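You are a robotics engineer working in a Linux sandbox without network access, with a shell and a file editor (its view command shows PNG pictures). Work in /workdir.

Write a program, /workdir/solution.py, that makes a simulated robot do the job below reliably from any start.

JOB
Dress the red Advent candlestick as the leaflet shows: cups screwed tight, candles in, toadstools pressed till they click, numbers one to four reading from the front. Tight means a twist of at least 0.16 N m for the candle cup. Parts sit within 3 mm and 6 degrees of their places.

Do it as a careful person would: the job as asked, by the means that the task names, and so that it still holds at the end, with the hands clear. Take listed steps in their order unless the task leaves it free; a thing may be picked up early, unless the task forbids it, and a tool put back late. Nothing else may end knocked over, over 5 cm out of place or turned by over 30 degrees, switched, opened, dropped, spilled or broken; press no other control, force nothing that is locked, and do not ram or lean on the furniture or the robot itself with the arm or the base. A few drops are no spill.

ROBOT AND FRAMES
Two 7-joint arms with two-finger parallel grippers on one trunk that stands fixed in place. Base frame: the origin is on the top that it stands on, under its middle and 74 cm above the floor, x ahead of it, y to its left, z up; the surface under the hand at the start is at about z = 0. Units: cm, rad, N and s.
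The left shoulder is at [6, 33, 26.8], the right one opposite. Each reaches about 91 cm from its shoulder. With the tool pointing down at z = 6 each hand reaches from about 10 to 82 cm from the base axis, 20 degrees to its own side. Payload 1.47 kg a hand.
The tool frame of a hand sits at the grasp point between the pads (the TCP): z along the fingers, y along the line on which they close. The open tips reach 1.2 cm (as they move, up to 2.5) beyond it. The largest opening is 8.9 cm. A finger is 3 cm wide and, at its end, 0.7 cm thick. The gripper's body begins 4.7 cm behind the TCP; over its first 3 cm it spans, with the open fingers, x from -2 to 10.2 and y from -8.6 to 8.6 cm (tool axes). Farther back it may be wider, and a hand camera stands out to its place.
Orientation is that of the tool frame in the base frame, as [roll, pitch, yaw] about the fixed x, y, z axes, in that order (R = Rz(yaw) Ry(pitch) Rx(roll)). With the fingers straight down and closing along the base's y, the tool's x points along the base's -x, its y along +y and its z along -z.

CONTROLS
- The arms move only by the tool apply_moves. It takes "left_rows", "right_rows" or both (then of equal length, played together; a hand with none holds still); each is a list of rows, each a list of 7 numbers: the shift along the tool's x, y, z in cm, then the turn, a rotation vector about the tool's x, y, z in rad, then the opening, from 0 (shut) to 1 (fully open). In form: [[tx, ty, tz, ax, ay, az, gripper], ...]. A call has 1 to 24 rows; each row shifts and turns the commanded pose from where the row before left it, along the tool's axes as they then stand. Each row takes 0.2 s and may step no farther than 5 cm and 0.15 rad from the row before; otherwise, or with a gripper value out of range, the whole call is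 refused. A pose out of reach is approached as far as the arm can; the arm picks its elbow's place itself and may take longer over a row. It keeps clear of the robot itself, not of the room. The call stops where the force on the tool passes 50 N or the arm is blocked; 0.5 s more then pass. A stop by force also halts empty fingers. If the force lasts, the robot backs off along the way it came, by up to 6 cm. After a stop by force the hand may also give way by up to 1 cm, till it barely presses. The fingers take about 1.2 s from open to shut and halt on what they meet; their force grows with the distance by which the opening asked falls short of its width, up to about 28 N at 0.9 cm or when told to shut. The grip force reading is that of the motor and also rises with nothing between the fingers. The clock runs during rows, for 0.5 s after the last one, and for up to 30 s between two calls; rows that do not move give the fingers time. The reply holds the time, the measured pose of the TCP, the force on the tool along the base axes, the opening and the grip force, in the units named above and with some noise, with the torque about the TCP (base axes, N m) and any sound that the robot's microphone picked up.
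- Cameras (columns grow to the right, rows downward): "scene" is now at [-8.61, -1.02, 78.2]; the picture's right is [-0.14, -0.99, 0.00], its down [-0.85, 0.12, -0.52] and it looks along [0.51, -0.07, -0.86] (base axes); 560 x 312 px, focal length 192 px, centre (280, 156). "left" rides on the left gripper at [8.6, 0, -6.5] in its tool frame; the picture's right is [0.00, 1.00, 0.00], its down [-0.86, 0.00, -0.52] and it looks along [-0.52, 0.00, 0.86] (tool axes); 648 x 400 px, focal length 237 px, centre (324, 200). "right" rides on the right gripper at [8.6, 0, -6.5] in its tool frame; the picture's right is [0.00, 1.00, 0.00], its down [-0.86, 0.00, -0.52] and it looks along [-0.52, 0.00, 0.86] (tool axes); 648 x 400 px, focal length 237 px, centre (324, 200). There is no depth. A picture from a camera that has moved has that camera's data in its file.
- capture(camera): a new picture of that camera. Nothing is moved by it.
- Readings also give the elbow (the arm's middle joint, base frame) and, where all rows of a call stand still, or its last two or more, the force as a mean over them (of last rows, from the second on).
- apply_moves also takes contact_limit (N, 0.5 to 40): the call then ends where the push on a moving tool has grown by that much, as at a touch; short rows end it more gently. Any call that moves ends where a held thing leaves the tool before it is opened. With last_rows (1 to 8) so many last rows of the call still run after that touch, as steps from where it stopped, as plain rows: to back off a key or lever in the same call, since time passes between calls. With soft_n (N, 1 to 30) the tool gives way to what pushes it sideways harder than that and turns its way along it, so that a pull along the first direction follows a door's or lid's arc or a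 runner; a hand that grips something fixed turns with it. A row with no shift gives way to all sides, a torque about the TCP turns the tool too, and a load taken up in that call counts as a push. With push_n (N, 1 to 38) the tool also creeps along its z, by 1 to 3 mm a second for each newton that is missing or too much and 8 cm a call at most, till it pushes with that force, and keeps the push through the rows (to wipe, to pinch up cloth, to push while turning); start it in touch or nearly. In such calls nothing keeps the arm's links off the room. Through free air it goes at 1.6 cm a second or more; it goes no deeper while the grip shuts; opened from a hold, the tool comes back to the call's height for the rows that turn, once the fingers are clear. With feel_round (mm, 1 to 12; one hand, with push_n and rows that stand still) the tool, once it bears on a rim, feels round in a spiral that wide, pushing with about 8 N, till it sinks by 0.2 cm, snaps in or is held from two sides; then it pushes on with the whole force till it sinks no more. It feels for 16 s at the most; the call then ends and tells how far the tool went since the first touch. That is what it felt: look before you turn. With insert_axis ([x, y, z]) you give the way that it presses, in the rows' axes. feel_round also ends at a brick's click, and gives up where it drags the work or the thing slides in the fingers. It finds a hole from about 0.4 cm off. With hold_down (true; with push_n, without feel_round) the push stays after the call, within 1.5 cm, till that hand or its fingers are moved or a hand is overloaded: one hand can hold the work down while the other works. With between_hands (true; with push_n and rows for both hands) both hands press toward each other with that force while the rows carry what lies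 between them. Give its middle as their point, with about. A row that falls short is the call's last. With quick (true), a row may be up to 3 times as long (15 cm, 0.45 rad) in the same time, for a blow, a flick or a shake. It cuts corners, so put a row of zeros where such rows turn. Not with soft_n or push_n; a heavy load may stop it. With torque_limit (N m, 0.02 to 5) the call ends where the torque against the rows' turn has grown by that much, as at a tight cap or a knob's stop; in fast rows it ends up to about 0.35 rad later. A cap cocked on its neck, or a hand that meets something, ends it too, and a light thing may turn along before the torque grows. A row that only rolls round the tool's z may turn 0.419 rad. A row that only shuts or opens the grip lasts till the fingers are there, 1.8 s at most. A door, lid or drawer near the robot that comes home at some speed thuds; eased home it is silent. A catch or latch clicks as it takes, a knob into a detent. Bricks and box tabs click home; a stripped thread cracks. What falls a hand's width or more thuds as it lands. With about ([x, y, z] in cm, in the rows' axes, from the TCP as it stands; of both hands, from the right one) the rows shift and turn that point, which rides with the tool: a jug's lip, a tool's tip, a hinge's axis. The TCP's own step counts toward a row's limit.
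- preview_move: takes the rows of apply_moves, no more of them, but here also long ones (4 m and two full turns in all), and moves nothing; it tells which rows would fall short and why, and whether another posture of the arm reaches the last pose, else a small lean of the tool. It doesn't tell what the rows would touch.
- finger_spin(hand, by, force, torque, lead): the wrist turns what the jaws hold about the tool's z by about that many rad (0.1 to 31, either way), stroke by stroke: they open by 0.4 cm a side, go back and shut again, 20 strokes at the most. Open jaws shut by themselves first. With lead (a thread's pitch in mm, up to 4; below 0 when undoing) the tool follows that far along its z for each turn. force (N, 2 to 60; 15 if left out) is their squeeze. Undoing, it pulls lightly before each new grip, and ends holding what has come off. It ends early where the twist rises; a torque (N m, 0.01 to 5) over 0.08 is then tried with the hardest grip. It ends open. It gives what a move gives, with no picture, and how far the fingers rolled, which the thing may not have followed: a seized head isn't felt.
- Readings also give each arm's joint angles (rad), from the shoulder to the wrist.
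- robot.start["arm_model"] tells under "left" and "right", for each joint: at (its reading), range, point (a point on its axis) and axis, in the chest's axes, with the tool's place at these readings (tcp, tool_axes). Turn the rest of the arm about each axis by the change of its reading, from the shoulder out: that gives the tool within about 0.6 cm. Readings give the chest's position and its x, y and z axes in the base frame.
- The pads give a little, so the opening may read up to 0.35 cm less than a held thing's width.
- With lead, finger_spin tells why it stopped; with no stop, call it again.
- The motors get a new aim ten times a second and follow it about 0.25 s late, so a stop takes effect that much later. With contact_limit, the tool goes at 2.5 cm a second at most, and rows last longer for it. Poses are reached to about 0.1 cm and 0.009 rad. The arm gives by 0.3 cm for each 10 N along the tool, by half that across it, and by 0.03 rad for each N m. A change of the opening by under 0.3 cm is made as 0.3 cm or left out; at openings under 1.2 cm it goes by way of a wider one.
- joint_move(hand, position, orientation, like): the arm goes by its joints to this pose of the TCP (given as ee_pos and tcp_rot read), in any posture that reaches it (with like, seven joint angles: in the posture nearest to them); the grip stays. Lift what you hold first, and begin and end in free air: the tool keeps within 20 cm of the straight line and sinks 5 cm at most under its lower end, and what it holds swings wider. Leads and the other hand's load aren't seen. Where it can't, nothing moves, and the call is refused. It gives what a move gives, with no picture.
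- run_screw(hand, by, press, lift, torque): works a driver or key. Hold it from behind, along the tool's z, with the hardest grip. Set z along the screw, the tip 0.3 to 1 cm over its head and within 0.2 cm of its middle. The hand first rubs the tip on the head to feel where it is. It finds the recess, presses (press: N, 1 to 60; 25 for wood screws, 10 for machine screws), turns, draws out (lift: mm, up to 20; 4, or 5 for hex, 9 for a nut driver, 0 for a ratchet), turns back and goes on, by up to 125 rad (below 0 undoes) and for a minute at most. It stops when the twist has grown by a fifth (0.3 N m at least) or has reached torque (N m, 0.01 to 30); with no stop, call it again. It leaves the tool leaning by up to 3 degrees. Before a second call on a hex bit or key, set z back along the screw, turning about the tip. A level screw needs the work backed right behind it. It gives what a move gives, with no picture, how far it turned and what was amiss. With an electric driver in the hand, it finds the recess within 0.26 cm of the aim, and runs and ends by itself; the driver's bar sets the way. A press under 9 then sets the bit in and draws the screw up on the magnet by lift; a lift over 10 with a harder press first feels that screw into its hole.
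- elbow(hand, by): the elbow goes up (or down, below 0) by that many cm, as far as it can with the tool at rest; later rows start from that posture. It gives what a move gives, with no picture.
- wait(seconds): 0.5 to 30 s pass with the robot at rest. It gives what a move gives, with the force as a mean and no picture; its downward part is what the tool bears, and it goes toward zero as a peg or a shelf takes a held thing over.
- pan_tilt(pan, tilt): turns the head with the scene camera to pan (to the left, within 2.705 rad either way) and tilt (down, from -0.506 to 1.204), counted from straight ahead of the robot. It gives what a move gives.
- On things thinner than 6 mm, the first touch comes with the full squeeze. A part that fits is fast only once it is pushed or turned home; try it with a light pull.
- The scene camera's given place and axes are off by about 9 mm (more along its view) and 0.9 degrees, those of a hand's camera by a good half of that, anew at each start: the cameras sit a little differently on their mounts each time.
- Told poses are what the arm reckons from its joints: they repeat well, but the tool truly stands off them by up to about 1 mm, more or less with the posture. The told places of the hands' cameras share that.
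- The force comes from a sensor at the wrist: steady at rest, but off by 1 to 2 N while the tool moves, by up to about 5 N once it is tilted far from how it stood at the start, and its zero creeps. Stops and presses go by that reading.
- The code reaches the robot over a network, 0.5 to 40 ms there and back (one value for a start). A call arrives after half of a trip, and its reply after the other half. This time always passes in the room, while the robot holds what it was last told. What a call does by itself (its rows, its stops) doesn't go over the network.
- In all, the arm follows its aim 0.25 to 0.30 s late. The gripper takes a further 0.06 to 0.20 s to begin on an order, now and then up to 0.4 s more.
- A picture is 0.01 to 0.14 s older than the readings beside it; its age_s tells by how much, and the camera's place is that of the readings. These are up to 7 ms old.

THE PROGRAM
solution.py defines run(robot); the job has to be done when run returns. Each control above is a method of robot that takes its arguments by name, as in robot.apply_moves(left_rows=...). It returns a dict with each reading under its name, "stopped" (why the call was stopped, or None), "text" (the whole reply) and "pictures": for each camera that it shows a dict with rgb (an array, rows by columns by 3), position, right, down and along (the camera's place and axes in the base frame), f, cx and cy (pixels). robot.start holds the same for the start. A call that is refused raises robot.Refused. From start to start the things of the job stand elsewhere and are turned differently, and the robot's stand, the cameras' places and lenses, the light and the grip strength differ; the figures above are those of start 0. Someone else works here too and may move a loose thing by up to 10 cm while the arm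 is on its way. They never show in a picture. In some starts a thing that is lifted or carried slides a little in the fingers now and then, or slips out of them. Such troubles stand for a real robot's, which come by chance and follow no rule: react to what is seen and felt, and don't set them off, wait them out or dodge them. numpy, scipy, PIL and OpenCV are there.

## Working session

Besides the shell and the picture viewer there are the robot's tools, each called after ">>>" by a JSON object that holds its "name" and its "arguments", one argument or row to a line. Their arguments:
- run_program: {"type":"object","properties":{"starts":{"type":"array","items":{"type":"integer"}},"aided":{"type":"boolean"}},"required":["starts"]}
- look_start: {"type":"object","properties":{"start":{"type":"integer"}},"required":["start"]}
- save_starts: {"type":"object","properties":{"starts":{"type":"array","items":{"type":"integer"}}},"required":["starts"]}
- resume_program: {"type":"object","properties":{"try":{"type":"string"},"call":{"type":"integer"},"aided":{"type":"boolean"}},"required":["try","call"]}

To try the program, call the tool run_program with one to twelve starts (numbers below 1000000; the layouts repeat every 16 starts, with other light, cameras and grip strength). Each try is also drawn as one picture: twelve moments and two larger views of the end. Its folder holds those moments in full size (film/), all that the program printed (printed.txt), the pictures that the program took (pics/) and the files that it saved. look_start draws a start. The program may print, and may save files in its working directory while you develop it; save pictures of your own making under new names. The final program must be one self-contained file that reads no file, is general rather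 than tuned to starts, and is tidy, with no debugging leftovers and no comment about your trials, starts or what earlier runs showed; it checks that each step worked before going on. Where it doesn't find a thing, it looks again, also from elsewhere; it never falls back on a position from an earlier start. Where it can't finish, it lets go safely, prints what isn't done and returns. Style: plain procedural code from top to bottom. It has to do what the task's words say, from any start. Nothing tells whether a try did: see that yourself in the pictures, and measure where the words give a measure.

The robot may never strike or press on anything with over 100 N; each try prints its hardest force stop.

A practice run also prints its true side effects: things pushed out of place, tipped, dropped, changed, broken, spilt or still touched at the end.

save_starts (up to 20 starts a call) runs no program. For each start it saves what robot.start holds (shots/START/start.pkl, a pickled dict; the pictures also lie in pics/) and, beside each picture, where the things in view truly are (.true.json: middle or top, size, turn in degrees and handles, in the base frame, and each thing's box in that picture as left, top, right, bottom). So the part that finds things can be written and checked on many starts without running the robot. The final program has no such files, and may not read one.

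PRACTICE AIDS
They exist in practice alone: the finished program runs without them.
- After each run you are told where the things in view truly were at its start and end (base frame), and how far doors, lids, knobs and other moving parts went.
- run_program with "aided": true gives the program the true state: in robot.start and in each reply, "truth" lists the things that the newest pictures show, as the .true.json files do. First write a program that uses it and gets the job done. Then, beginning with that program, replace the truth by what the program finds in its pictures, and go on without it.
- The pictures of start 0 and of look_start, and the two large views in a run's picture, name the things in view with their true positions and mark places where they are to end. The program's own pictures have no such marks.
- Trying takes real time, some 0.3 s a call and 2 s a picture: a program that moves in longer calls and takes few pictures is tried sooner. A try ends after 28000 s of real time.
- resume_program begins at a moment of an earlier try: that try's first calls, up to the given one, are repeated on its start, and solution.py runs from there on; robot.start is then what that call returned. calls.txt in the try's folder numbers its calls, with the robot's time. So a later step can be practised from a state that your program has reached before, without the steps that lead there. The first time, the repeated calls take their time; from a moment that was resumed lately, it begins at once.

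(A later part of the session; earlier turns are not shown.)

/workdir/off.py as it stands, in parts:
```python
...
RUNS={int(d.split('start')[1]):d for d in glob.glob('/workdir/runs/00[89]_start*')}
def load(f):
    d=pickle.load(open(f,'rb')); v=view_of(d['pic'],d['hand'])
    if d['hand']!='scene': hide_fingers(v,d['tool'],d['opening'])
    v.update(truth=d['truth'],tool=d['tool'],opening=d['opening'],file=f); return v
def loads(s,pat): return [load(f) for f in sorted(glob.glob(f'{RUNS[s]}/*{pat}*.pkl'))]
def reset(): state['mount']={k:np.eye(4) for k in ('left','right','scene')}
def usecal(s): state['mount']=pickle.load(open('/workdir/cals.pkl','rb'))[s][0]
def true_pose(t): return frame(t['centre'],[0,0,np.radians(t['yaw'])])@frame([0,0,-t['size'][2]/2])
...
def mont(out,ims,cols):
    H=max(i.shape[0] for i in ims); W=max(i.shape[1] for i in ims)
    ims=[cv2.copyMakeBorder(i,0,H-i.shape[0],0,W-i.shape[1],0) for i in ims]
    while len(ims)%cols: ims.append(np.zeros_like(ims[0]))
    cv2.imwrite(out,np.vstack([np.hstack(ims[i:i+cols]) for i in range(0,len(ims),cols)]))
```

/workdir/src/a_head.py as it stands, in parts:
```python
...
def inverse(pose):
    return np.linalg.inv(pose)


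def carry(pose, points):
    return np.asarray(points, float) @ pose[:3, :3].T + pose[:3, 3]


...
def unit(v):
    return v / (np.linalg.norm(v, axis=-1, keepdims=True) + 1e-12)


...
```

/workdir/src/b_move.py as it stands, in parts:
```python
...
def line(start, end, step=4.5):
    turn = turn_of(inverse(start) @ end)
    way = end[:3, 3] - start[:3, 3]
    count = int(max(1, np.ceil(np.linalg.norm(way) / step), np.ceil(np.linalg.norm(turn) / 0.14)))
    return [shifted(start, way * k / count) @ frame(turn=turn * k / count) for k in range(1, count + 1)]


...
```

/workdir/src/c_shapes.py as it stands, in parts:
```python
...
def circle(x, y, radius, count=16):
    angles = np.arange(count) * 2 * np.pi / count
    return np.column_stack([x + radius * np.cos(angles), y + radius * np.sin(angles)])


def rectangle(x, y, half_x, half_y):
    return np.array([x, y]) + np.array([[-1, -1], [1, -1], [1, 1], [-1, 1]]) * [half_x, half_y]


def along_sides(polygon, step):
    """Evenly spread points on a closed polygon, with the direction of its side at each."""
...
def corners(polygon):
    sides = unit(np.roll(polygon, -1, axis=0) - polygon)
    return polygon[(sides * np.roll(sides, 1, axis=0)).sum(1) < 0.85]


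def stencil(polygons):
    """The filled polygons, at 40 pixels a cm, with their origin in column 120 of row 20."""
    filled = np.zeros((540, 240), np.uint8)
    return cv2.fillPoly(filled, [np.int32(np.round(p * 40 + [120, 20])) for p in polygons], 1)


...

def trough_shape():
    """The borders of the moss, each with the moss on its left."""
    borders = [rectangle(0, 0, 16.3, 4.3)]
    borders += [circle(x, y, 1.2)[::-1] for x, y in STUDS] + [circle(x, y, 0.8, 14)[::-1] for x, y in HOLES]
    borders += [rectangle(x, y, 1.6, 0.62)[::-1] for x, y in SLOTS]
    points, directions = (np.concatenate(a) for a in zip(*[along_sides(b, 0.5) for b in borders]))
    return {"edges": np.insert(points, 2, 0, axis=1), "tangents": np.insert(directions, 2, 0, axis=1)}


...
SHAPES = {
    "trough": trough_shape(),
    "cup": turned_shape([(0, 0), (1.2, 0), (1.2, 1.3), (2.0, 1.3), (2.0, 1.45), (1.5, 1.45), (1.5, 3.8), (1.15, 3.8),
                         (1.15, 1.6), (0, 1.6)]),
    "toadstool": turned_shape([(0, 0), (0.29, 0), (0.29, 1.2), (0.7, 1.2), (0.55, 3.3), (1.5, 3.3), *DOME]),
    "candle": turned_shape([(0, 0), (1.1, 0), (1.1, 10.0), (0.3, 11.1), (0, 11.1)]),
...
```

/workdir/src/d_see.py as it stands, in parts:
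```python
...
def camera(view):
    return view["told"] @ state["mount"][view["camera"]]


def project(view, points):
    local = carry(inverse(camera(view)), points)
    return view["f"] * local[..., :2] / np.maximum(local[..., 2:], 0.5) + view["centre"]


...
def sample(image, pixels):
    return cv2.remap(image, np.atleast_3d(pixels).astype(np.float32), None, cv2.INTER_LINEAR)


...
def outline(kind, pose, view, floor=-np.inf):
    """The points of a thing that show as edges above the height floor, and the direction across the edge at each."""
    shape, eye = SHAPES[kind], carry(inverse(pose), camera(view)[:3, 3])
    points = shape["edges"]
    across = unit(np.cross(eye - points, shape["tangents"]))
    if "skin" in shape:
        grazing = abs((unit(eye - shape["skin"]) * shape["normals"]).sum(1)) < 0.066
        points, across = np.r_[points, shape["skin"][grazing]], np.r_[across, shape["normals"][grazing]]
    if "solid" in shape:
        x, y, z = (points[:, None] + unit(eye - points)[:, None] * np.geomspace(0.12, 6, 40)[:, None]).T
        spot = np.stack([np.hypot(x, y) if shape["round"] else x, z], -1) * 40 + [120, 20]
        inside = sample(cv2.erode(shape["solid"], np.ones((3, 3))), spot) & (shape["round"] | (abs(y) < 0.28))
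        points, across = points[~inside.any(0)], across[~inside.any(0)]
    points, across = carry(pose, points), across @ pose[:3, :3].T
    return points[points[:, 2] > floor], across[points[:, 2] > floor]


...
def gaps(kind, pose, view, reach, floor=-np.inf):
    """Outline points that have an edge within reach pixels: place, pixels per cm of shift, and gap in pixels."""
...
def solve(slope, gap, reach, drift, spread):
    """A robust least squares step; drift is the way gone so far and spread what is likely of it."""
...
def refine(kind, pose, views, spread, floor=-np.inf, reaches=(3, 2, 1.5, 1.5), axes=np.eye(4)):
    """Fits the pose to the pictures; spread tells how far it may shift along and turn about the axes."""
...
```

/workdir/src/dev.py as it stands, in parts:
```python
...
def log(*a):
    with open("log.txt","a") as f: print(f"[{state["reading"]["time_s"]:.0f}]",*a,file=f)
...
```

View /workdir/v/a.png

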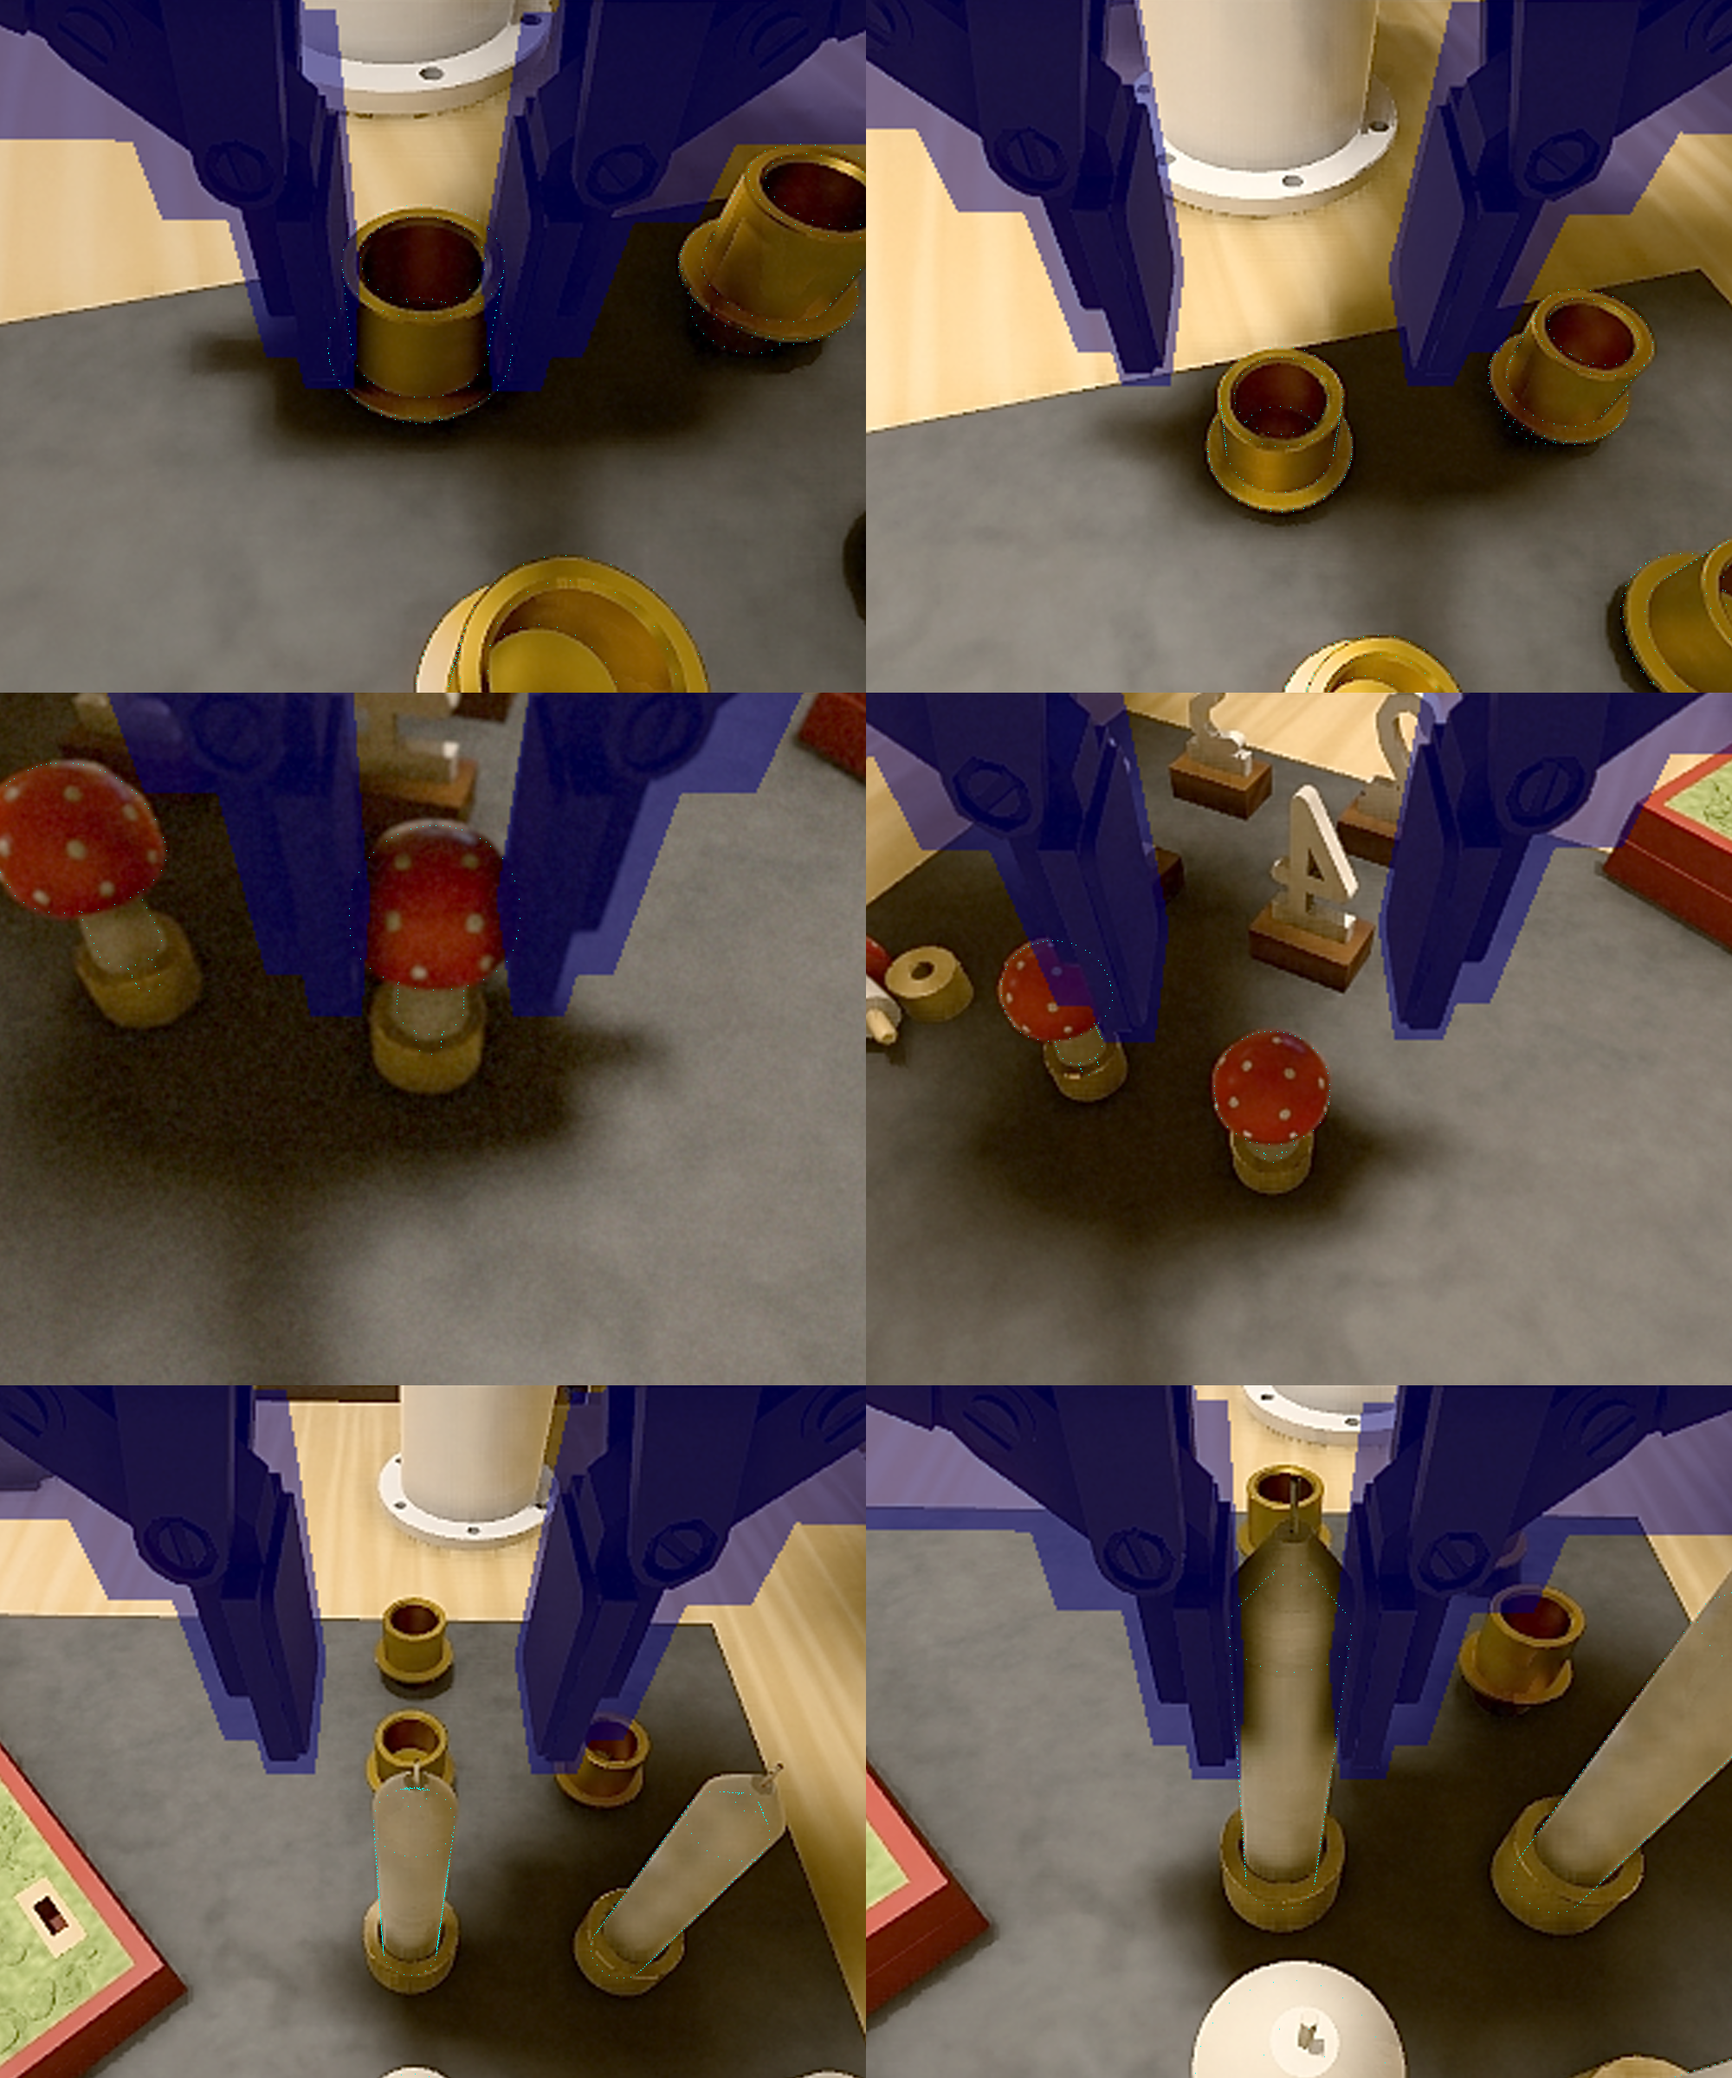

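```bash
cd /workdir && cat > t_prof.py <<'EOF'
from off import *
from collections import defaultdict
for kind,name,z,floor in (('cup','cup',.94,0),('toadstool','toadstool',1.14,2.3),('candle','advent',.94,2.6)):
    G=defaultdict(list); err=[]
    for s in (1,2,5,6,7,8,10,12,13,14):
        usecal(s); vs=[v for p in ('survey_'+name,'hover_'+name) for v in loads(s,p)]+loads(s,'over_'+name)*0
        for t in vs[0]['truth']:
            if name not in t['name'] or t['tilt']>5: continue
            use=[v for v in vs if any(np.allclose(u['centre'],t['centre'],atol=.05) for u in v['truth'])]
            P=true_pose(t); P[2,3]=z; Q=refine(kind,P,use,[.2,.2,0,0,0,0],floor); err.append(Q[:2,3]-P[:2,3])
            for v in use:
                p,a,g=gaps(kind,Q,v,2.5,floor); l=carry(inverse(Q),p); a=a@Q[:3,:3]; r=np.hypot(l[:,0],l[:,1])
                for ri,zi,ar,az,gi in zip(r,l[:,2],(a[:,:2]*l[:,:2]).sum(1)/r,a[:,2],g): G[(round(ri,2),round(zi,2))].append((ar,az,gi))
    print(kind,'err rms',np.std(err,0),np.abs(err).max(0),len(err))
    for k in sorted(G,key=lambda k:k[1]):
        A=np.array(G[k])
        if len(A)<150: continue
        d=np.zeros(2)
        for _ in range(10): w=1/(1+((A[:,2]-A[:,:2]@d)/.5)**2); d=np.linalg.solve(A[:,:2].T*w@A[:,:2]+np.eye(2)*2000,A[:,:2].T*w@A[:,2])
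        print('   ',np.array(k),len(A),d,'mad',round(1.48*np.median(abs(A[:,2]-A[:,:2]@d)),2))
EOF
python t_prof.py
cat > t_num.py <<'EOF'
from off import *
names=['one','two','three','four']; acc={n:[] for n in names}
X,Z=np.meshgrid(np.arange(-2.2,2.2,.0125),np.arange(6.8,-.2,-.0125)); ims=[]
for s in RUNS:
    usecal(s)
    for v in loads(s,'survey_sign')[1:]+loads(s,'hover_toad')+loads(s,'grip_toad'):
        for t in v['truth']:
            if 'sign' not in t['name']: continue
            P=true_pose(t); P[2,3]=1.14; eye=carry(inverse(P),camera(v)[:3,3]); d=unit(eye-[0,0,4])
            q=project(v,carry(P,np.dstack([X,0*X+.3*np.sign(eye[1]),Z])))
            if abs(d[1])<.5 or sample(v['open'],q).mean()<.97: continue
            im=np.log(sample(v['rgb'],q)+10); acc[t['name'].split()[1]].append(im-im.mean())
for n in names:
    print(n,len(acc[n])); m=np.mean(acc[n],0); m=np.uint8(np.clip((m-m.min())/(m.max()-m.min())*255,0,255))[...,::-1].copy()
    for x in np.arange(-2,2.1,.5): cv2.line(m,(int((x+2.2)*80),0),(int((x+2.2)*80),560),(0,255,255) if x%1==0 else (0,110,110),1)
    for z in np.arange(0,6.6,.5): cv2.line(m,(0,int((6.8-z)*80)),(352,int((6.8-z)*80)),(0,255,255) if z%1==0 else (0,110,110),1)
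    ims.append(m)
mont('v/a.png',ims,4)
EOF
python t_num.py
```

```text
cup err rms [0.045 0.041] [0.125 0.118] 40
    [1.2 0. ] 514 [-0.012 -0.017] mad 1.22
    [2.  1.3] 3147 [0.002 0.165] mad 0.43
    [2.   1.37] 209 [0.011 0.   ] mad 0.31
    [2.   1.38] 788 [ 0.011 -0.   ] mad 0.36
    [2.   1.45] 4641 [0.014 0.059] mad 0.4
    [1.5  1.45] 2098 [0.023 0.086] mad 0.49
    [1.5  1.56] 769 [ 0.023 -0.   ] mad 0.84
    [1.15 1.6 ] 1265 [-0.006 -0.038] mad 0.39
    [1.5  1.77] 766 [ 0.024 -0.   ] mad 0.9
    [1.5  1.98] 764 [ 0.025 -0.   ] mad 0.94
    [1.5 2.2] 757 [ 0.025 -0.   ] mad 0.95
    [1.5  2.41] 752 [ 0.018 -0.   ] mad 1.03
    [1.5  2.62] 609 [-0.004  0.   ] mad 1.12
    [1.5  2.84] 743 [-0.014  0.   ] mad 0.97
    [1.5  3.05] 756 [-0.013  0.   ] mad 0.75
    [1.5  3.27] 766 [-0.005 -0.   ] mad 0.65
    [1.5  3.48] 821 [ 0.007 -0.   ] mad 0.73
    [1.5  3.69] 928 [ 0.01 -0.  ] mad 0.82
    [1.5 3.8] 4564 [ 0.029 -0.065] mad 0.63
    [1.15 3.8 ] 3512 [ 0.066 -0.037] mad 0.99
toadstool err rms [0.051 0.034] [0.099 0.119] 23
    [0.7 1.2] 282 [ 0.095 -0.053] mad 0.75
    [1.5 3.3] 947 [-0.004 -0.018] mad 0.66
    [1.5  3.45] 471 [-0.008  0.   ] mad 0.66
    [1.49 3.72] 467 [-0.005 -0.   ] mad 0.51
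    [1.44 3.96] 184 [0.038 0.011] mad 0.52
    [1.35 4.19] 168 [0.015 0.008] mad 0.75
    [1.22 4.4 ] 302 [0.021 0.016] mad 0.51
candle err rms [0.068 0.042] [0.198 0.086] 40
    [1.1  1.67] 1074 [ 0.022 -0.   ] mad 0.94
    [1.1  1.89] 1064 [0.02 0.  ] mad 0.86
    [1.1  2.11] 1059 [0.02 0.  ] mad 0.8
    [1.1  2.33] 1058 [0.02 0.  ] mad 0.83
    [1.1  2.56] 1053 [0.02 0.  ] mad 0.87
    [1.1  2.78] 1047 [0.02 0.  ] mad 0.84
    [1.1 3. ] 1039 [0.019 0.   ] mad 0.87
    [1.1  3.22] 1034 [0.018 0.   ] mad 0.86
    [1.1  3.44] 1032 [0.015 0.   ] mad 0.76
    [1.1  3.67] 1031 [0.012 0.   ] mad 0.71
    [1.1  3.89] 1028 [0.009 0.   ] mad 0.66
    [1.1  4.11] 1020 [0.008 0.   ] mad 0.63
    [1.1  4.33] 1014 [0.009 0.   ] mad 0.61
    [1.1  4.56] 1005 [0.009 0.   ] mad 0.63
    [1.1  4.78] 1000 [0.011 0.   ] mad 0.65
    [1.1 5. ] 991 [0.015 0.   ] mad 0.66
    [1.1  5.22] 983 [0.015 0.   ] mad 0.65
    [1.1  5.44] 976 [0.014 0.   ] mad 0.59
    [1.1  5.67] 972 [0.012 0.   ] mad 0.54
    [1.1  5.89] 964 [ 0.011 -0.   ] mad 0.5
    [1.1  6.11] 957 [ 0.011 -0.   ] mad 0.49
    [1.1  6.33] 947 [ 0.01 -0.  ] mad 0.5
    [1.1  6.56] 942 [ 0.011 -0.   ] mad 0.53
    [1.1  6.78] 937 [ 0.011 -0.   ] mad 0.51
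    [1.1 7. ] 931 [ 0.011 -0.   ] mad 0.49
    [1.1  7.22] 932 [ 0.011 -0.   ] mad 0.49
    [1.1  7.44] 917 [ 0.012 -0.   ] mad 0.47
    [1.1  7.67] 908 [ 0.012 -0.   ] mad 0.46
    [1.1  7.89] 896 [ 0.012 -0.   ] mad 0.44
    [1.1  8.11] 892 [ 0.01 -0.  ] mad 0.45
    [1.1  8.33] 884 [ 0.011 -0.   ] mad 0.45
    [1.1  8.56] 878 [ 0.011 -0.   ] mad 0.42
    [1.1  8.78] 872 [ 0.011 -0.   ] mad 0.4
    [1.1 9. ] 872 [ 0.01 -0.  ] mad 0.4
    [1.1  9.22] 878 [ 0.01 -0.  ] mad 0.41
    [1.1  9.44] 892 [ 0.01 -0.  ] mad 0.39
    [1.1  9.67] 977 [ 0.013 -0.   ] mad 0.45
    [1.1  9.89] 1118 [0.014 0.   ] mad 0.45
    [ 1.1 10. ] 2333 [0.042 0.024] mad 1.1
    [ 1.03 10.09] 348 [0.011 0.008] mad 1.07
    [ 0.9  10.28] 251 [0.006 0.004] mad 1.07
    [ 0.77 10.46] 393 [0.012 0.009] mad 1.05
    [ 0.63 10.64] 391 [0.01  0.008] mad 1.09
    [ 0.5  10.82] 409 [0.006 0.005] mad 1.03
    [ 0.37 11.01] 438 [0.004 0.003] mad 1.08
    [ 0.3 11.1] 527 [-0.006  0.016] mad 1.3
one 9
two 7
three 23
four 11
```

View /workdir/v/a.png

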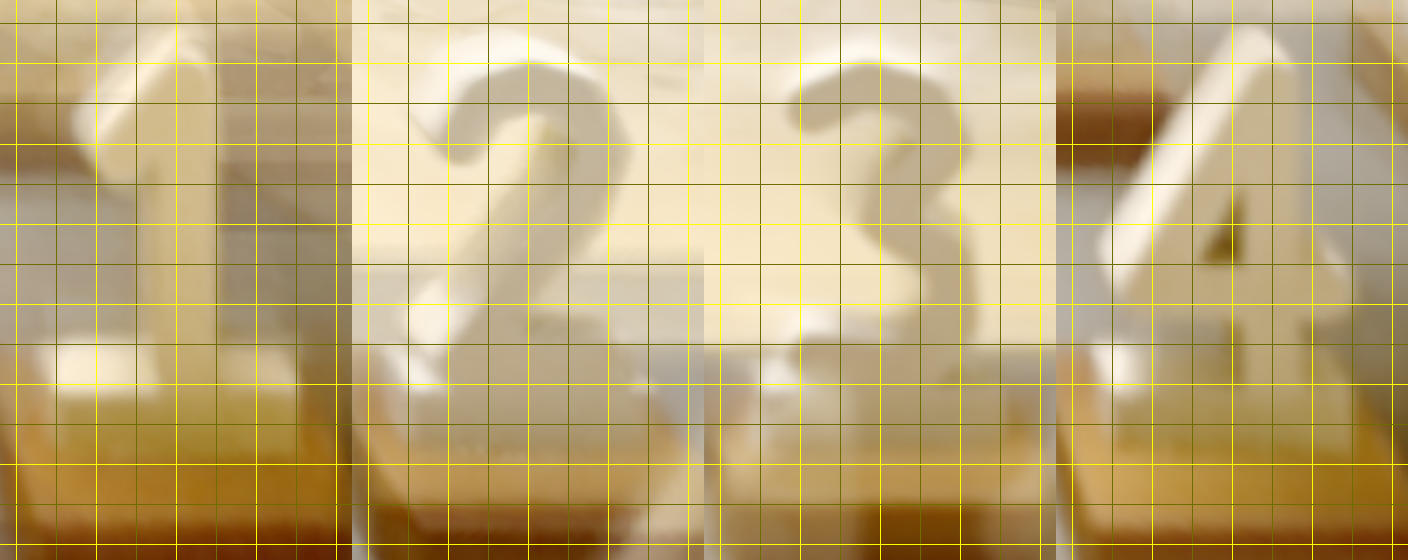

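```bash
cd /workdir && python - <<'EOF'
s=open('src/c_shapes.py').read()
a=s.index('def stencil'); b=s.index('def trough_shape')
s=s[:a]+'''def on_stencil(points):
    return np.asarray(points) * 40 + [120, 20]


def stencil(polygon):
    return cv2.fillPoly(np.zeros((540, 240), np.uint8), [np.int32(np.round(on_stencil(polygon)))], 1)


def turned_shape(profile):
    """A round part, from its radii and heights counted anticlockwise."""
    profile = np.array(profile, float)
    edges, tangents, skin, normals = [], [], [], []
    for radius, height in corners(profile):
        if radius > 0.2:
            ring = circle(0, 0, 1, int(radius * 21))
            edges.append(np.insert(radius * ring, 2, height, axis=1))
            tangents.append(np.insert(ring[:, ::-1] * [-1, 1], 2, 0, axis=1))
    ring = circle(0, 0, 1, 48)
    for (radius, height), (outward, upward) in zip(*along_sides(profile, 0.22)):
        if radius > 0.2 and upward > 0.05:
            skin.append(np.insert(radius * ring, 2, height, axis=1))
            normals.append(np.insert(upward * ring, 2, -outward, axis=1))
    return {"edges": np.concatenate(edges), "tangents": np.concatenate(tangents), "skin": np.concatenate(skin),
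            "normals": np.concatenate(normals), "solid": stencil(profile)}


def sign_shape(stroke):
    """A sign, from the middle line of its numeral in x and z."""
    solid = stencil(rectangle(0, 0.6, 0.8, 0.6)) | stencil(rectangle(0, 1.55, 1.5, 0.35))
    cv2.polylines(solid, [np.int32(np.round(on_stencil(stroke)))], False, 1, 26)
    edges, tangents = [], []
    for border in cv2.findContours(solid, cv2.RETR_LIST, cv2.CHAIN_APPROX_NONE)[0]:
        polygon = (cv2.approxPolyDP(border, 1.5, True)[:, 0] - on_stencil([0, 0])) / 40
        points, directions = along_sides(polygon, 0.35)
        for face in (-0.3, 0.3):
            edges += [np.insert(points, 1, face, axis=1), np.insert(corners(polygon), 1, face / 3, axis=1)]
            tangents += [np.insert(directions, 1, 0, axis=1), np.tile([0, 1, 0], (len(corners(polygon)), 1))]
    return {"edges": np.concatenate(edges), "tangents": np.concatenate(tangents), "solid": solid}


'''+s[b:]
open('src/c_shapes.py','w').write(s)
s=open('src/d_see.py').read()
s=s.replace('''        spot = np.stack([np.hypot(x, y) if shape["round"] else x, z], -1) * 40 + [120, 20]
        inside = sample(cv2.erode(shape["solid"], np.ones((3, 3))), spot) & (shape["round"] | (abs(y) < 0.28))
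''','''        x, y = (np.hypot(x, y), 0) if "skin" in shape else (x, y)
        inside = sample(cv2.erode(shape["solid"], np.ones((3, 3))), on_stencil(np.dstack([x, z]))) & (abs(y) < 0.28)
''')
open('src/d_see.py','w').write(s)
EOF
cat > t_fit.py <<'EOF'
from off import *
def data(name,pats,starts,z):
    D=[]
    for s in starts:
        usecal(s); vs=[v for p in pats for v in loads(s,p)]
        for v in vs: v['told']=camera(v); v['camera']='scene'
        for t in vs[0]['truth']:
            if name not in t['name'] or t['tilt']>5: continue
            P=true_pose(t); P[2,3]=z
            use=[v for v in vs if any(np.allclose(u['centre'],t['centre'],atol=.05) for u in v['truth']) and sample(v['open'],project(v,carry(P,[[[0,0,2],[0,0,3.5],[0,0,5]]]))).min()>.5 and np.linalg.norm(v['told'][:3,3]-P[:3,3])<26]
            if use: D.append([P,use])
    reset(); return D
def cost(kind,D,floor):
    c=n=0
    for P,vs in D:
        for v in vs:
            g=gaps(kind,P,v,2,floor)[2]; c+=(1/(1+(g/.8)**2)).sum(); n+=len(outline(kind,P,v,floor)[0])
    return c/n
def opt(kind,make,x,D,floor,steps,spread):
    x=np.array(x,float)
    for st in steps:
        SHAPES[kind]=make(x)
        for d in D: d[0]=refine(kind,d[0],d[1],spread,floor)
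        best=cost(kind,D,floor)
        for i in range(len(x)):
            for sg in (1,-1):
                while True:
                    y=x.copy(); y[i]+=sg*st; SHAPES[kind]=make(y); c=cost(kind,D,floor)
                    if c>best+3e-4: best,x=c,y
                    else: break
        print(kind,st,round(best,3),x.round(2).tolist(),flush=True)
S=(1,2,5,7,10,12,13)
if 'p' in sys.argv[1]:
  opt('candle',lambda x:turned_shape([(0,0),(1.1,0),(1.1,x[0]),(x[1],x[2]),(0,x[2])]),[10.3,.35,11.3],data('advent',['hover_advent'],S,.94),2.6,[.1,.05,.03],[.05,.05,0,0,0,0])
  opt('cup',lambda x:turned_shape([(0,0),(1.2,0),(1.2,x[0]),(2,x[0]),(2,x[1]),(x[2],x[1]),(x[3],x[4]),(x[5],x[4]),(1.15,1.58),(0,1.58)]),[1.4,1.52,1.5,1.5,3.77,1.2],data('cup',['hover_cup'],S,.94),0,[.04,.02],[.05,.05,0,0,0,0])
  opt('toadstool',lambda x:turned_shape([(0,0),(.29,0),(.29,x[0]),(x[1],x[0]),(x[2],x[3]),(1.5,x[3]),*[(1.5*np.cos(a),x[4]+(x[5]-x[4])*np.sin(a)) for a in np.linspace(0,np.pi/2,10)]]),[1.2,.8,.55,3.3,3.6,5.0],data('toadstool',['hover_toad','grip_toad','hover_sign','grip_sign'],S,1.14),2.3,[.06,.03],[.05,.05,0,0,0,0])
if 's' in sys.argv[1]:
  for n,x in (('one',[-.68,4.8,.17,5.78,.17,2]),('two',[-.85,5.07,-.56,5.55,.03,5.72,.68,5.5,.95,4.92,.65,4.1,-.8,2.5,.8,2.5]),('three',[-.87,5.45,-.15,5.72,.56,5.45,.82,4.95,.06,4.1,.84,3.6,.87,2.8,.1,2.25,-.8,2.33]),('four',[1.17,3.15,-1.03,3.15,.5,5.75,.5,2])):
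    opt(n,lambda x:sign_shape(x.reshape(-1,2)),x,data(n,['survey_sign','hover_sign','grip_sign','hover_toad'],S,1.14),2.4,[.1,.05],[.05,.05,0,0,0,.01])
EOF
(time python t_fit.py p > fitp.txt 2>&1) & python t_fit.py s; wait; cat fitp.txt
```

```text
one 0.1 0.598 [-0.68, 4.8, 0.17, 5.78, 0.17, 2.1]
one 0.05 0.605 [-0.68, 4.85, 0.17, 5.78, 0.12, 2.05]
two 0.1 0.528 [-0.85, 5.07, -0.56, 5.65, 0.03, 5.72, 0.68, 5.5, 0.95, 4.92, 0.65, 4.1, -0.8, 2.4, 0.9, 2.3]
two 0.05 0.547 [-0.85, 5.12, -0.56, 5.6, 0.08, 5.77, 0.68, 5.5, 0.95, 4.92, 0.65, 4.1, -0.8, 2.4, 0.9, 2.3]
three 0.1 0.532 [-0.87, 5.45, -0.15, 5.82, 0.66, 5.45, 0.82, 4.95, -0.04, 4.0, 0.84, 3.6, 0.87, 2.6, 0.2, 2.35, -0.9, 2.33]
three 0.05 0.54 [-0.92, 5.45, -0.15, 5.82, 0.61, 5.45, 0.82, 4.9, -0.04, 4.0, 0.84, 3.5, 0.87, 2.6, 0.2, 2.35, -0.9, 2.33]
four 0.1 0.629 [1.17, 3.15, -1.13, 3.15, 0.5, 5.75, 0.5, 2.0]
four 0.05 0.646 [1.22, 3.15, -1.13, 3.15, 0.5, 5.75, 0.5, 2.0]
candle 0.1 0.733 [10.9, 0.35, 11.3]
candle 0.05 0.737 [10.85, 0.35, 11.3]
candle 0.03 0.738 [10.85, 0.35, 11.3]
cup 0.04 0.682 [1.4, 1.52, 1.54, 1.54, 3.73, 1.24]
cup 0.02 0.701 [1.4, 1.54, 1.54, 1.54, 3.73, 1.24]
toadstool 0.06 0.605 [1.2, 0.8, 0.55, 3.3, 3.84, 5.06]
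toadstool 0.03 0.621 [1.17, 0.8, 0.55, 3.3, 3.81, 5.06]
real	0m22.135s
user	0m20.996s
sys	0m0.637s
```

```bash
cd /workdir && sed -i "s/\[10.3,.35,11.3\]/[10.9,.35,11.9]/" t_fit.py && python t_fit.py p | head -3; python - <<'EOF'
import pickle,cv2,numpy as np
ims=[]
for f,box in (('runs/006_start0/cand_side.pkl',(490,210,600,320)),('runs/003_start0/toads2.pkl',(300,160,410,270)),('runs/006_start0/toad_side.pkl',(270,135,380,245)),('runs/005_start0/cup_side.pkl',(270,160,380,270)),('runs/006_start0/sign_side.pkl',(270,150,380,260)),('runs/006_start0/sign_side.pkl',(60,285,170,395))):
    im=pickle.load(open(f,'rb'))['pic']['rgb'][::-1,::-1,::-1][box[1]:box[3],box[0]:box[2]]
    ims.append(cv2.resize(np.uint8(255*(im/255)**.6),None,fx=5,fy=5,interpolation=cv2.INTER_CUBIC))
cv2.imwrite('v/a.png',np.vstack([np.hstack(ims[:3]),np.hstack(ims[3:])]))
EOF
```

```text
candle 0.1 0.721 [10.8, 0.45, 11.9]
candle 0.05 0.727 [10.75, 0.4, 11.95]
candle 0.03 0.734 [10.75, 0.37, 11.95]Traceback (most recent call last):
  File "/workdir/t_fit.py", line 35, in <module>
    opt('cup',lambda x:turned_shape([(0,0),(1.2,0),(1.2,x[0]),(2,x[0]),(2,x[1]),(x[2],x[1]),(x[3],x[4]),(x[5],x[4]),(1.15,1.58),(0,1.58)]),[1.4,1.52,1.5,1.5,3.77,1.2],data('cup',['hover_cup'],S,.94),0,[.04,.02],[.05,.05,0,0,0,0])
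    ~~~^^^^^^^^^^^^^^^^^^^^^^^^^^^^^^^^^^^^^^^^^^^^^^^^^^^^^^^^^^^^^^^^^^^^^^^^^^^^^^^^^^^^^^^^^^^^^^^^^^^^^^^^^^^^^^^^^^^^^^^^^^^^^^^^^^^^^^^^^^^^^^^^^^^^^^^^^^^^^^^^^^^^^^^^^^^^^^^^^^^^^^^^^^^^^^^^^^^^^^^^^^^^^^^^^^^^^^^^^^^^^^
  File "/workdir/t_fit.py", line 31, in opt
    print(kind,st,round(best,3),x.round(2).tolist(),flush=True)
    ~~~~~^^^^^^^^^^^^^^^^^^^^^^^^^^^^^^^^^^^^^^^^^^^^^^^^^^^^^^
BrokenPipeError: [Errno 32] Broken pipe
Exception ignored on flushing sys.stdout:
BrokenPipeError: [Errno 32] Broken pipe
```

View /workdir/v/a.png

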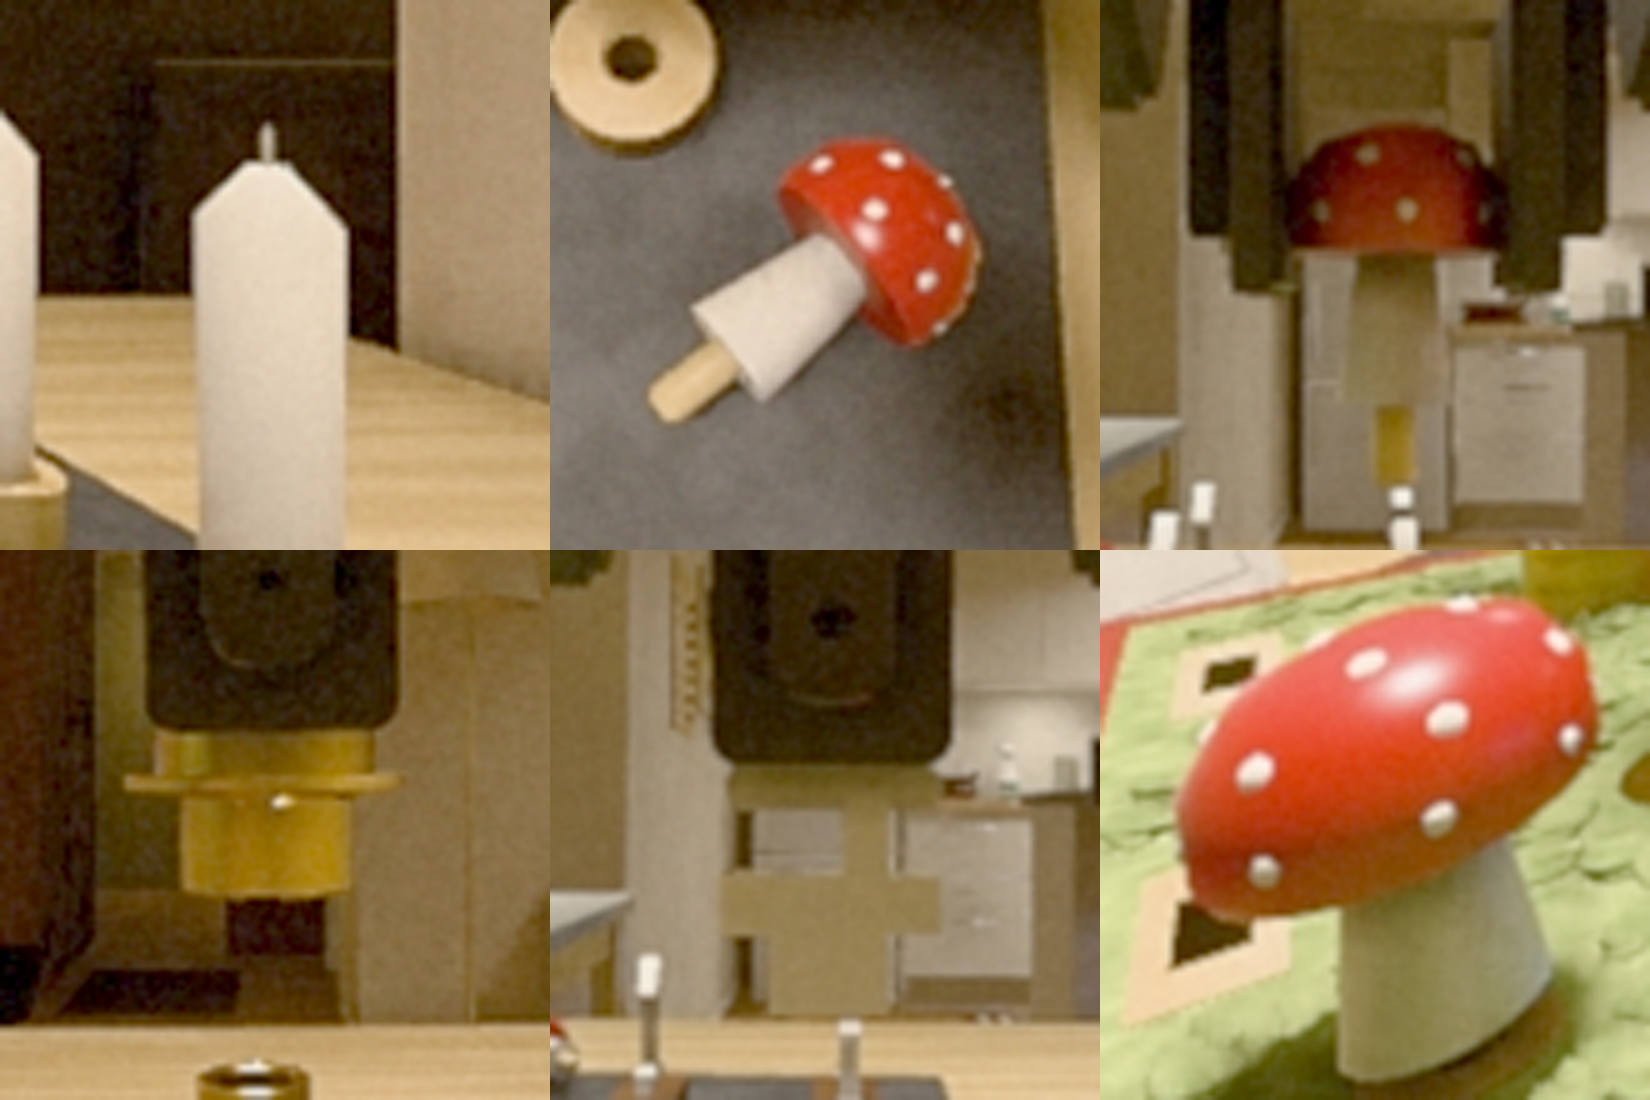

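```bash
cd /workdir && python - <<'EOF'
s=open('src/c_shapes.py').read()
a=s.index('DOME =')
s=s[:a]+'''NUMBERS = ("number one", "number two", "number three", "number four")
DOME = [(1.5 * np.cos(a), 3.75 + 1.3 * np.sin(a)) for a in np.linspace(0, np.pi / 2, 10)]
SHAPES = {
    "trough": trough_shape(),
    "cup": turned_shape([(0, 0), (1.2, 0), (1.2, 1.4), (2.0, 1.4), (2.0, 1.54), (1.53, 1.54), (1.53, 3.74), (1.23, 3.74),
                         (1.15, 1.58), (0, 1.58)]),
    "candle": turned_shape([(0, 0), (1.1, 0), (1.1, 10.75), (0.37, 11.93), (0, 11.93)]),
    "toadstool": turned_shape([(0, 0), (0.29, 0), (0.29, 1.2), (0.78, 1.2), (0.55, 3.3), (1.48, 3.3), *DOME]),
    "holder": turned_shape([(0.35, 0), (1.1, 0), (1.1, 1.38), (0.35, 1.38)]),
    "number one": sign_shape([(-0.68, 4.85), (0.15, 5.78), (0.15, 2.0)]),
    "number two": sign_shape([(-0.85, 5.1), (-0.56, 5.6), (0.08, 5.77), (0.68, 5.5), (0.95, 4.92), (0.65, 4.1),
                              (-0.8, 2.35), (0.9, 2.35)]),
    "number three": sign_shape([(-0.9, 5.45), (-0.15, 5.8), (0.6, 5.45), (0.82, 4.9), (0.0, 4.05), (0.84, 3.5),
                                (0.87, 2.65), (0.2, 2.3), (-0.9, 2.33)]),
    "number four": sign_shape([(1.2, 3.15), (-1.13, 3.15), (0.5, 5.75), (0.5, 2.0)]),
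}
'''
open('src/c_shapes.py','w').write(s)
import pickle,numpy as np
st=pickle.load(open('shots/4/start.pkl','rb'))
for j in st['arm_model']['left'].items(): print(j)
import json
for t in json.load(open('start0/pics/000_scene.true.json')) if False else []: print(t)
EOF
head -30 runs/009_start4/log.txt | cut -c1-330; echo; grep -n -B3 -A6 "left the tool" runs/009_start14/log.txt | cut -c1-300; grep -B2 -A2 CHANGED runs/009_start6/log.txt | head -30 | cut -c1-250; ls shots/4 shots/4/pics; grep -h -o '"name": "[a-z ]*"' shots/4/pics/*.true.json | sort | uniq -c
```

```text
('at', [-1.60326, 0.82746, 1.9607, 2.0471, -0.74997, 1.50831, -2.56982])
('range', [[-3.05433, 3.05433], [-2.02458, 2.05949], [-3.05433, 3.05433], [-0.05236, 3.15905], [-3.05433, 3.05433], [-1.65806, 3.10669], [-3.05433, 3.05433]])
('point', [[6.0, 33.0, 0.0], [6.0, 33.0, 0.0], [5.3, 54.56, 19.83], [10.2, 53.37, 21.3], [42.12, 39.16, 24.85], [42.12, 39.16, 24.85], [48.51, 35.04, 15.15]])
('axis', [[0.0, 0.0, -1.0], [-0.9995, -0.0324, 0.0], [0.0239, -0.7358, -0.6768], [0.3596, 0.638, -0.681], [-0.8399, 0.5392, 0.0617], [0.5402, 0.8415, -0.0009], [-0.0001, 0.0012, 1.0]])
('slides', [False, False, False, False, False, False, False])
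('tcp', [48.51, 35.02, 0.17])
('tool_axes', [[-1.0, -0.0011, -0.0001], [-0.0011, 1.0, -0.0012], [0.0001, -0.0012, -1.0]])
[26] candle cup [24.7, 28.9, 2.8] heading 180.0 score 1.18
[34]   grip [0.03 0.1  5.5 ] 0 0.0 19.1
[35]   !! left hand out of reach, approached as far as the arm can: row 1 (row 1: the arm would meet the robot's body; short by 0.4 cm and 0.0 rad)
[39]   over [-10.87 -28.69   7.85] 0 0.0 19.5 [-1.822, -0.284, 2.571, 2.108, 0.213, 0.801, 0.618] [11.88, 21.59, 53.71]
[39]    lost: {'name': 'candle cup', 'centre': [24.7, 28.9, 2.8], 'size': [4.0, 4.0, 3.8], 'yaw': 6.0, 'tilt': 0, 'foot_top_z': [0.9, 4.7]}
[39]    lost: {'name': 'candle cup', 'centre': [23.2, 35.8, 2.8], 'size': [4.0, 4.0, 3.8], 'yaw': -90.0, 'tilt': 0, 'foot_top_z': [0.9, 4.7]}
[39]    lost: {'name': 'candle cup', 'centre': [30.7, 27.2, 2.8], 'size': [4.0, 4.0, 3.8], 'yaw': -90.0, 'tilt': 0, 'foot_top_z': [0.9, 4.7]}
[39]    lost: {'name': 'candle cup', 'centre': [30.7, 35.7, 2.8], 'size': [4.0, 4.0, 3.8], 'yaw': -90.0, 'tilt': 0, 'foot_top_z': [0.9, 4.7]}
[41] candle cup [23.2, 35.8, 2.8] heading -165.0 score 1.19
[44]   !! left left hand out of reach, approached as far as the arm can: row 10 (row 10: the arm would meet the robot's body; short by 2.3 cm and 0.017 rad) [23.2 35.8  9.7] [24.13 33.71  9.66] [-0.311, -1.084, 0.408, 3.164, 0.419, 1.058, -0.079] [-15.91, 23.8, 44.8]
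[49]   grip [-0.45 -2.28  6.87] 0 0.0 22.7
[50]   !! left hand out of reach, approached as far as the arm can: row 1 (row 1: the arm would meet the robot's body; short by 1.0 cm and 0.0 rad)
[54]   over [  5.05 -28.89   7.91] 0 0.0 22.9 [-0.915, -0.424, 1.787, 2.279, 0.564, 0.852, 0.754] [2.12, 19.5, 53.0]
[54]    lost: {'name': 'candle cup', 'centre': [24.7, 28.9, 2.8], 'size': [4.0, 4.0, 3.8], 'yaw': 6.0, 'tilt': 0, 'foot_top_z': [0.9, 4.7]}
[54]    lost: {'name': 'candle cup', 'centre': [23.2, 35.8, 2.8], 'size': [4.0, 4.0, 3.8], 'yaw': -90.0, 'tilt': 0, 'foot_top_z': [0.9, 4.7]}
[54]    lost: {'name': 'candle cup', 'centre': [30.7, 27.2, 2.8], 'size': [4.0, 4.0, 3.8], 'yaw': -90.0, 'tilt': 0, 'foot_top_z': [0.9, 4.7]}
[54]    lost: {'name': 'candle cup', 'centre': [30.7, 35.7, 2.8], 'size': [4.0, 4.0, 3.8], 'yaw': -90.0, 'tilt': 0, 'foot_top_z': [0.9, 4.7]}
[56] candle cup [30.7, 27.2, 2.8] heading 150.0 score 1.17
[63]   grip [ 0.01 -0.04  2.61] 0 3.08 28.2
[68]   over [ 0.02 -0.01  2.67] 0 3.08 28.3 [-0.424, -0.356, 1.503, 2.435, 0.508, 0.798, 0.182] [-0.89, 24.2, 54.4]
[71]   back [-0.05 -0.05  2.57] 0 3.08 27.8
[75] candle cup [30.7, 35.7, 2.8] heading -150.0 score 1.16
[78]   CHANGED/new wooden toadstool [34.5, -19.9, 2.4] 174.0 92 was [36.3, -20.2, 2.4]
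[82]   grip [0.01 0.01 2.53] 0 3.08 28.0
[88]   over [0.02 0.05 2.59] 0 3.08 27.5 [-0.213, -0.934, 1.417, 2.461, 1.033, 1.175, 1.056] [-15.41, 23.11, 44.89]
[92]   back [0.   0.   2.66] 0 3.08 27.9
[100] advent candle [38.7, 27.2, 6.9] heading 165.0 score 1.19
[107]   grip [0.05 0.01 4.28] 0 2.16 28.2
[111]   over [-0.03  0.01  4.27] 0 2.16 27.8 [-0.199, 0.229, 1.028, 2.002, -0.229, 1.033, 0.672] [16.0, 30.39, 54.69]
[114]   back [-0.02 -0.02  4.27] 0 2.16 28.2

4-[43]   back [-0.08 -0.02  2.6 ] 0 3.04 24.3
5-[47] candle cup [23.6, 31.9, 2.8] heading 180.0 score 1.19
6-[53]   grip [0.02 0.   2.56] 0 3.08 25.0
7:[56]   !! left stopped in row 7 (left hand): the held thing left the tool; the commanded pose is now the measured one [30.24 -6.22 10.6 ] [25.79 19.28 12.41] [1.435, -1.0, -0.874, 2.894, -0.778, 1.176, 1.229] [6.9, 56.2, 45.39]
8-[57]   over [-3.98 -3.75  9.63] 0 0.0 18.0 [1.435, -1.002, -0.874, 2.894, -0.778, 1.176, 1.227] [6.9, 56.2, 45.39]
9-[57]    lost: {'name': 'candle cup', 'centre': [21.8, 23.1, 2.8], 'size': [4.0, 4.0, 3.8], 'yaw': -69.0, 'tilt': 0, 'foot_top_z': [0.9, 4.7]}
10-[57]    lost: {'name': 'candle cup', 'centre': [24.3, 28.5, 2.8], 'size': [4.0, 4.0, 3.8], 'yaw': -91.0, 'tilt': 0, 'foot_top_z': [0.9, 4.7]}
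11-[57]    lost: {'name': 'candle cup', 'centre': [33.0, 22.9, 2.8], 'size': [4.0, 4.0, 3.8], 'yaw': 13.0, 'tilt': 0, 'foot_top_z': [0.9, 4.7]}
12-[57]    lost: {'name': 'candle cup', 'centre': [31.1, 32.0, 2.8], 'size': [4.0, 4.0, 3.8], 'yaw': -90.0, 'tilt': 0, 'foot_top_z': [0.9, 4.7]}
13-[58] candle cup [33.0, 22.9, 2.8] heading 15.0 score 0.95
[79]   back [-0.06 -0.    2.56] 0 3.07 27.9
[82] candle cup [31.7, 37.6, 2.8] heading -150.0 score 1.17
[86]   CHANGED/new candle cup [23.8, 34.0, 2.8] 121.0 0 was [24.7, 36.9, 2.8]
[90]   grip [-0.02  0.07  2.62] 0 3.07 27.6
[96]   over [-0.11  0.08  2.54] 0 3.07 27.6 [1.597, 0.321, -0.726, 2.105, 0.293, 0.815, 1.216] [9.11, 19.91, 53.38]
shots/4:
pics
start.pkl

shots/4/pics:
000_left.json
000_left.png
000_left.true.json
000_right.json
000_right.png
000_right.true.json
000_scene.json
000_scene.png
000_scene.true.json
     12 "name": "advent candle"
     12 "name": "candle cup"
      3 "name": "candle trough"
      3 "name": "number four sign"
      3 "name": "number one sign"
      3 "name": "number three sign"
      3 "name": "number two sign"
      9 "name": "wooden toadstool"
```

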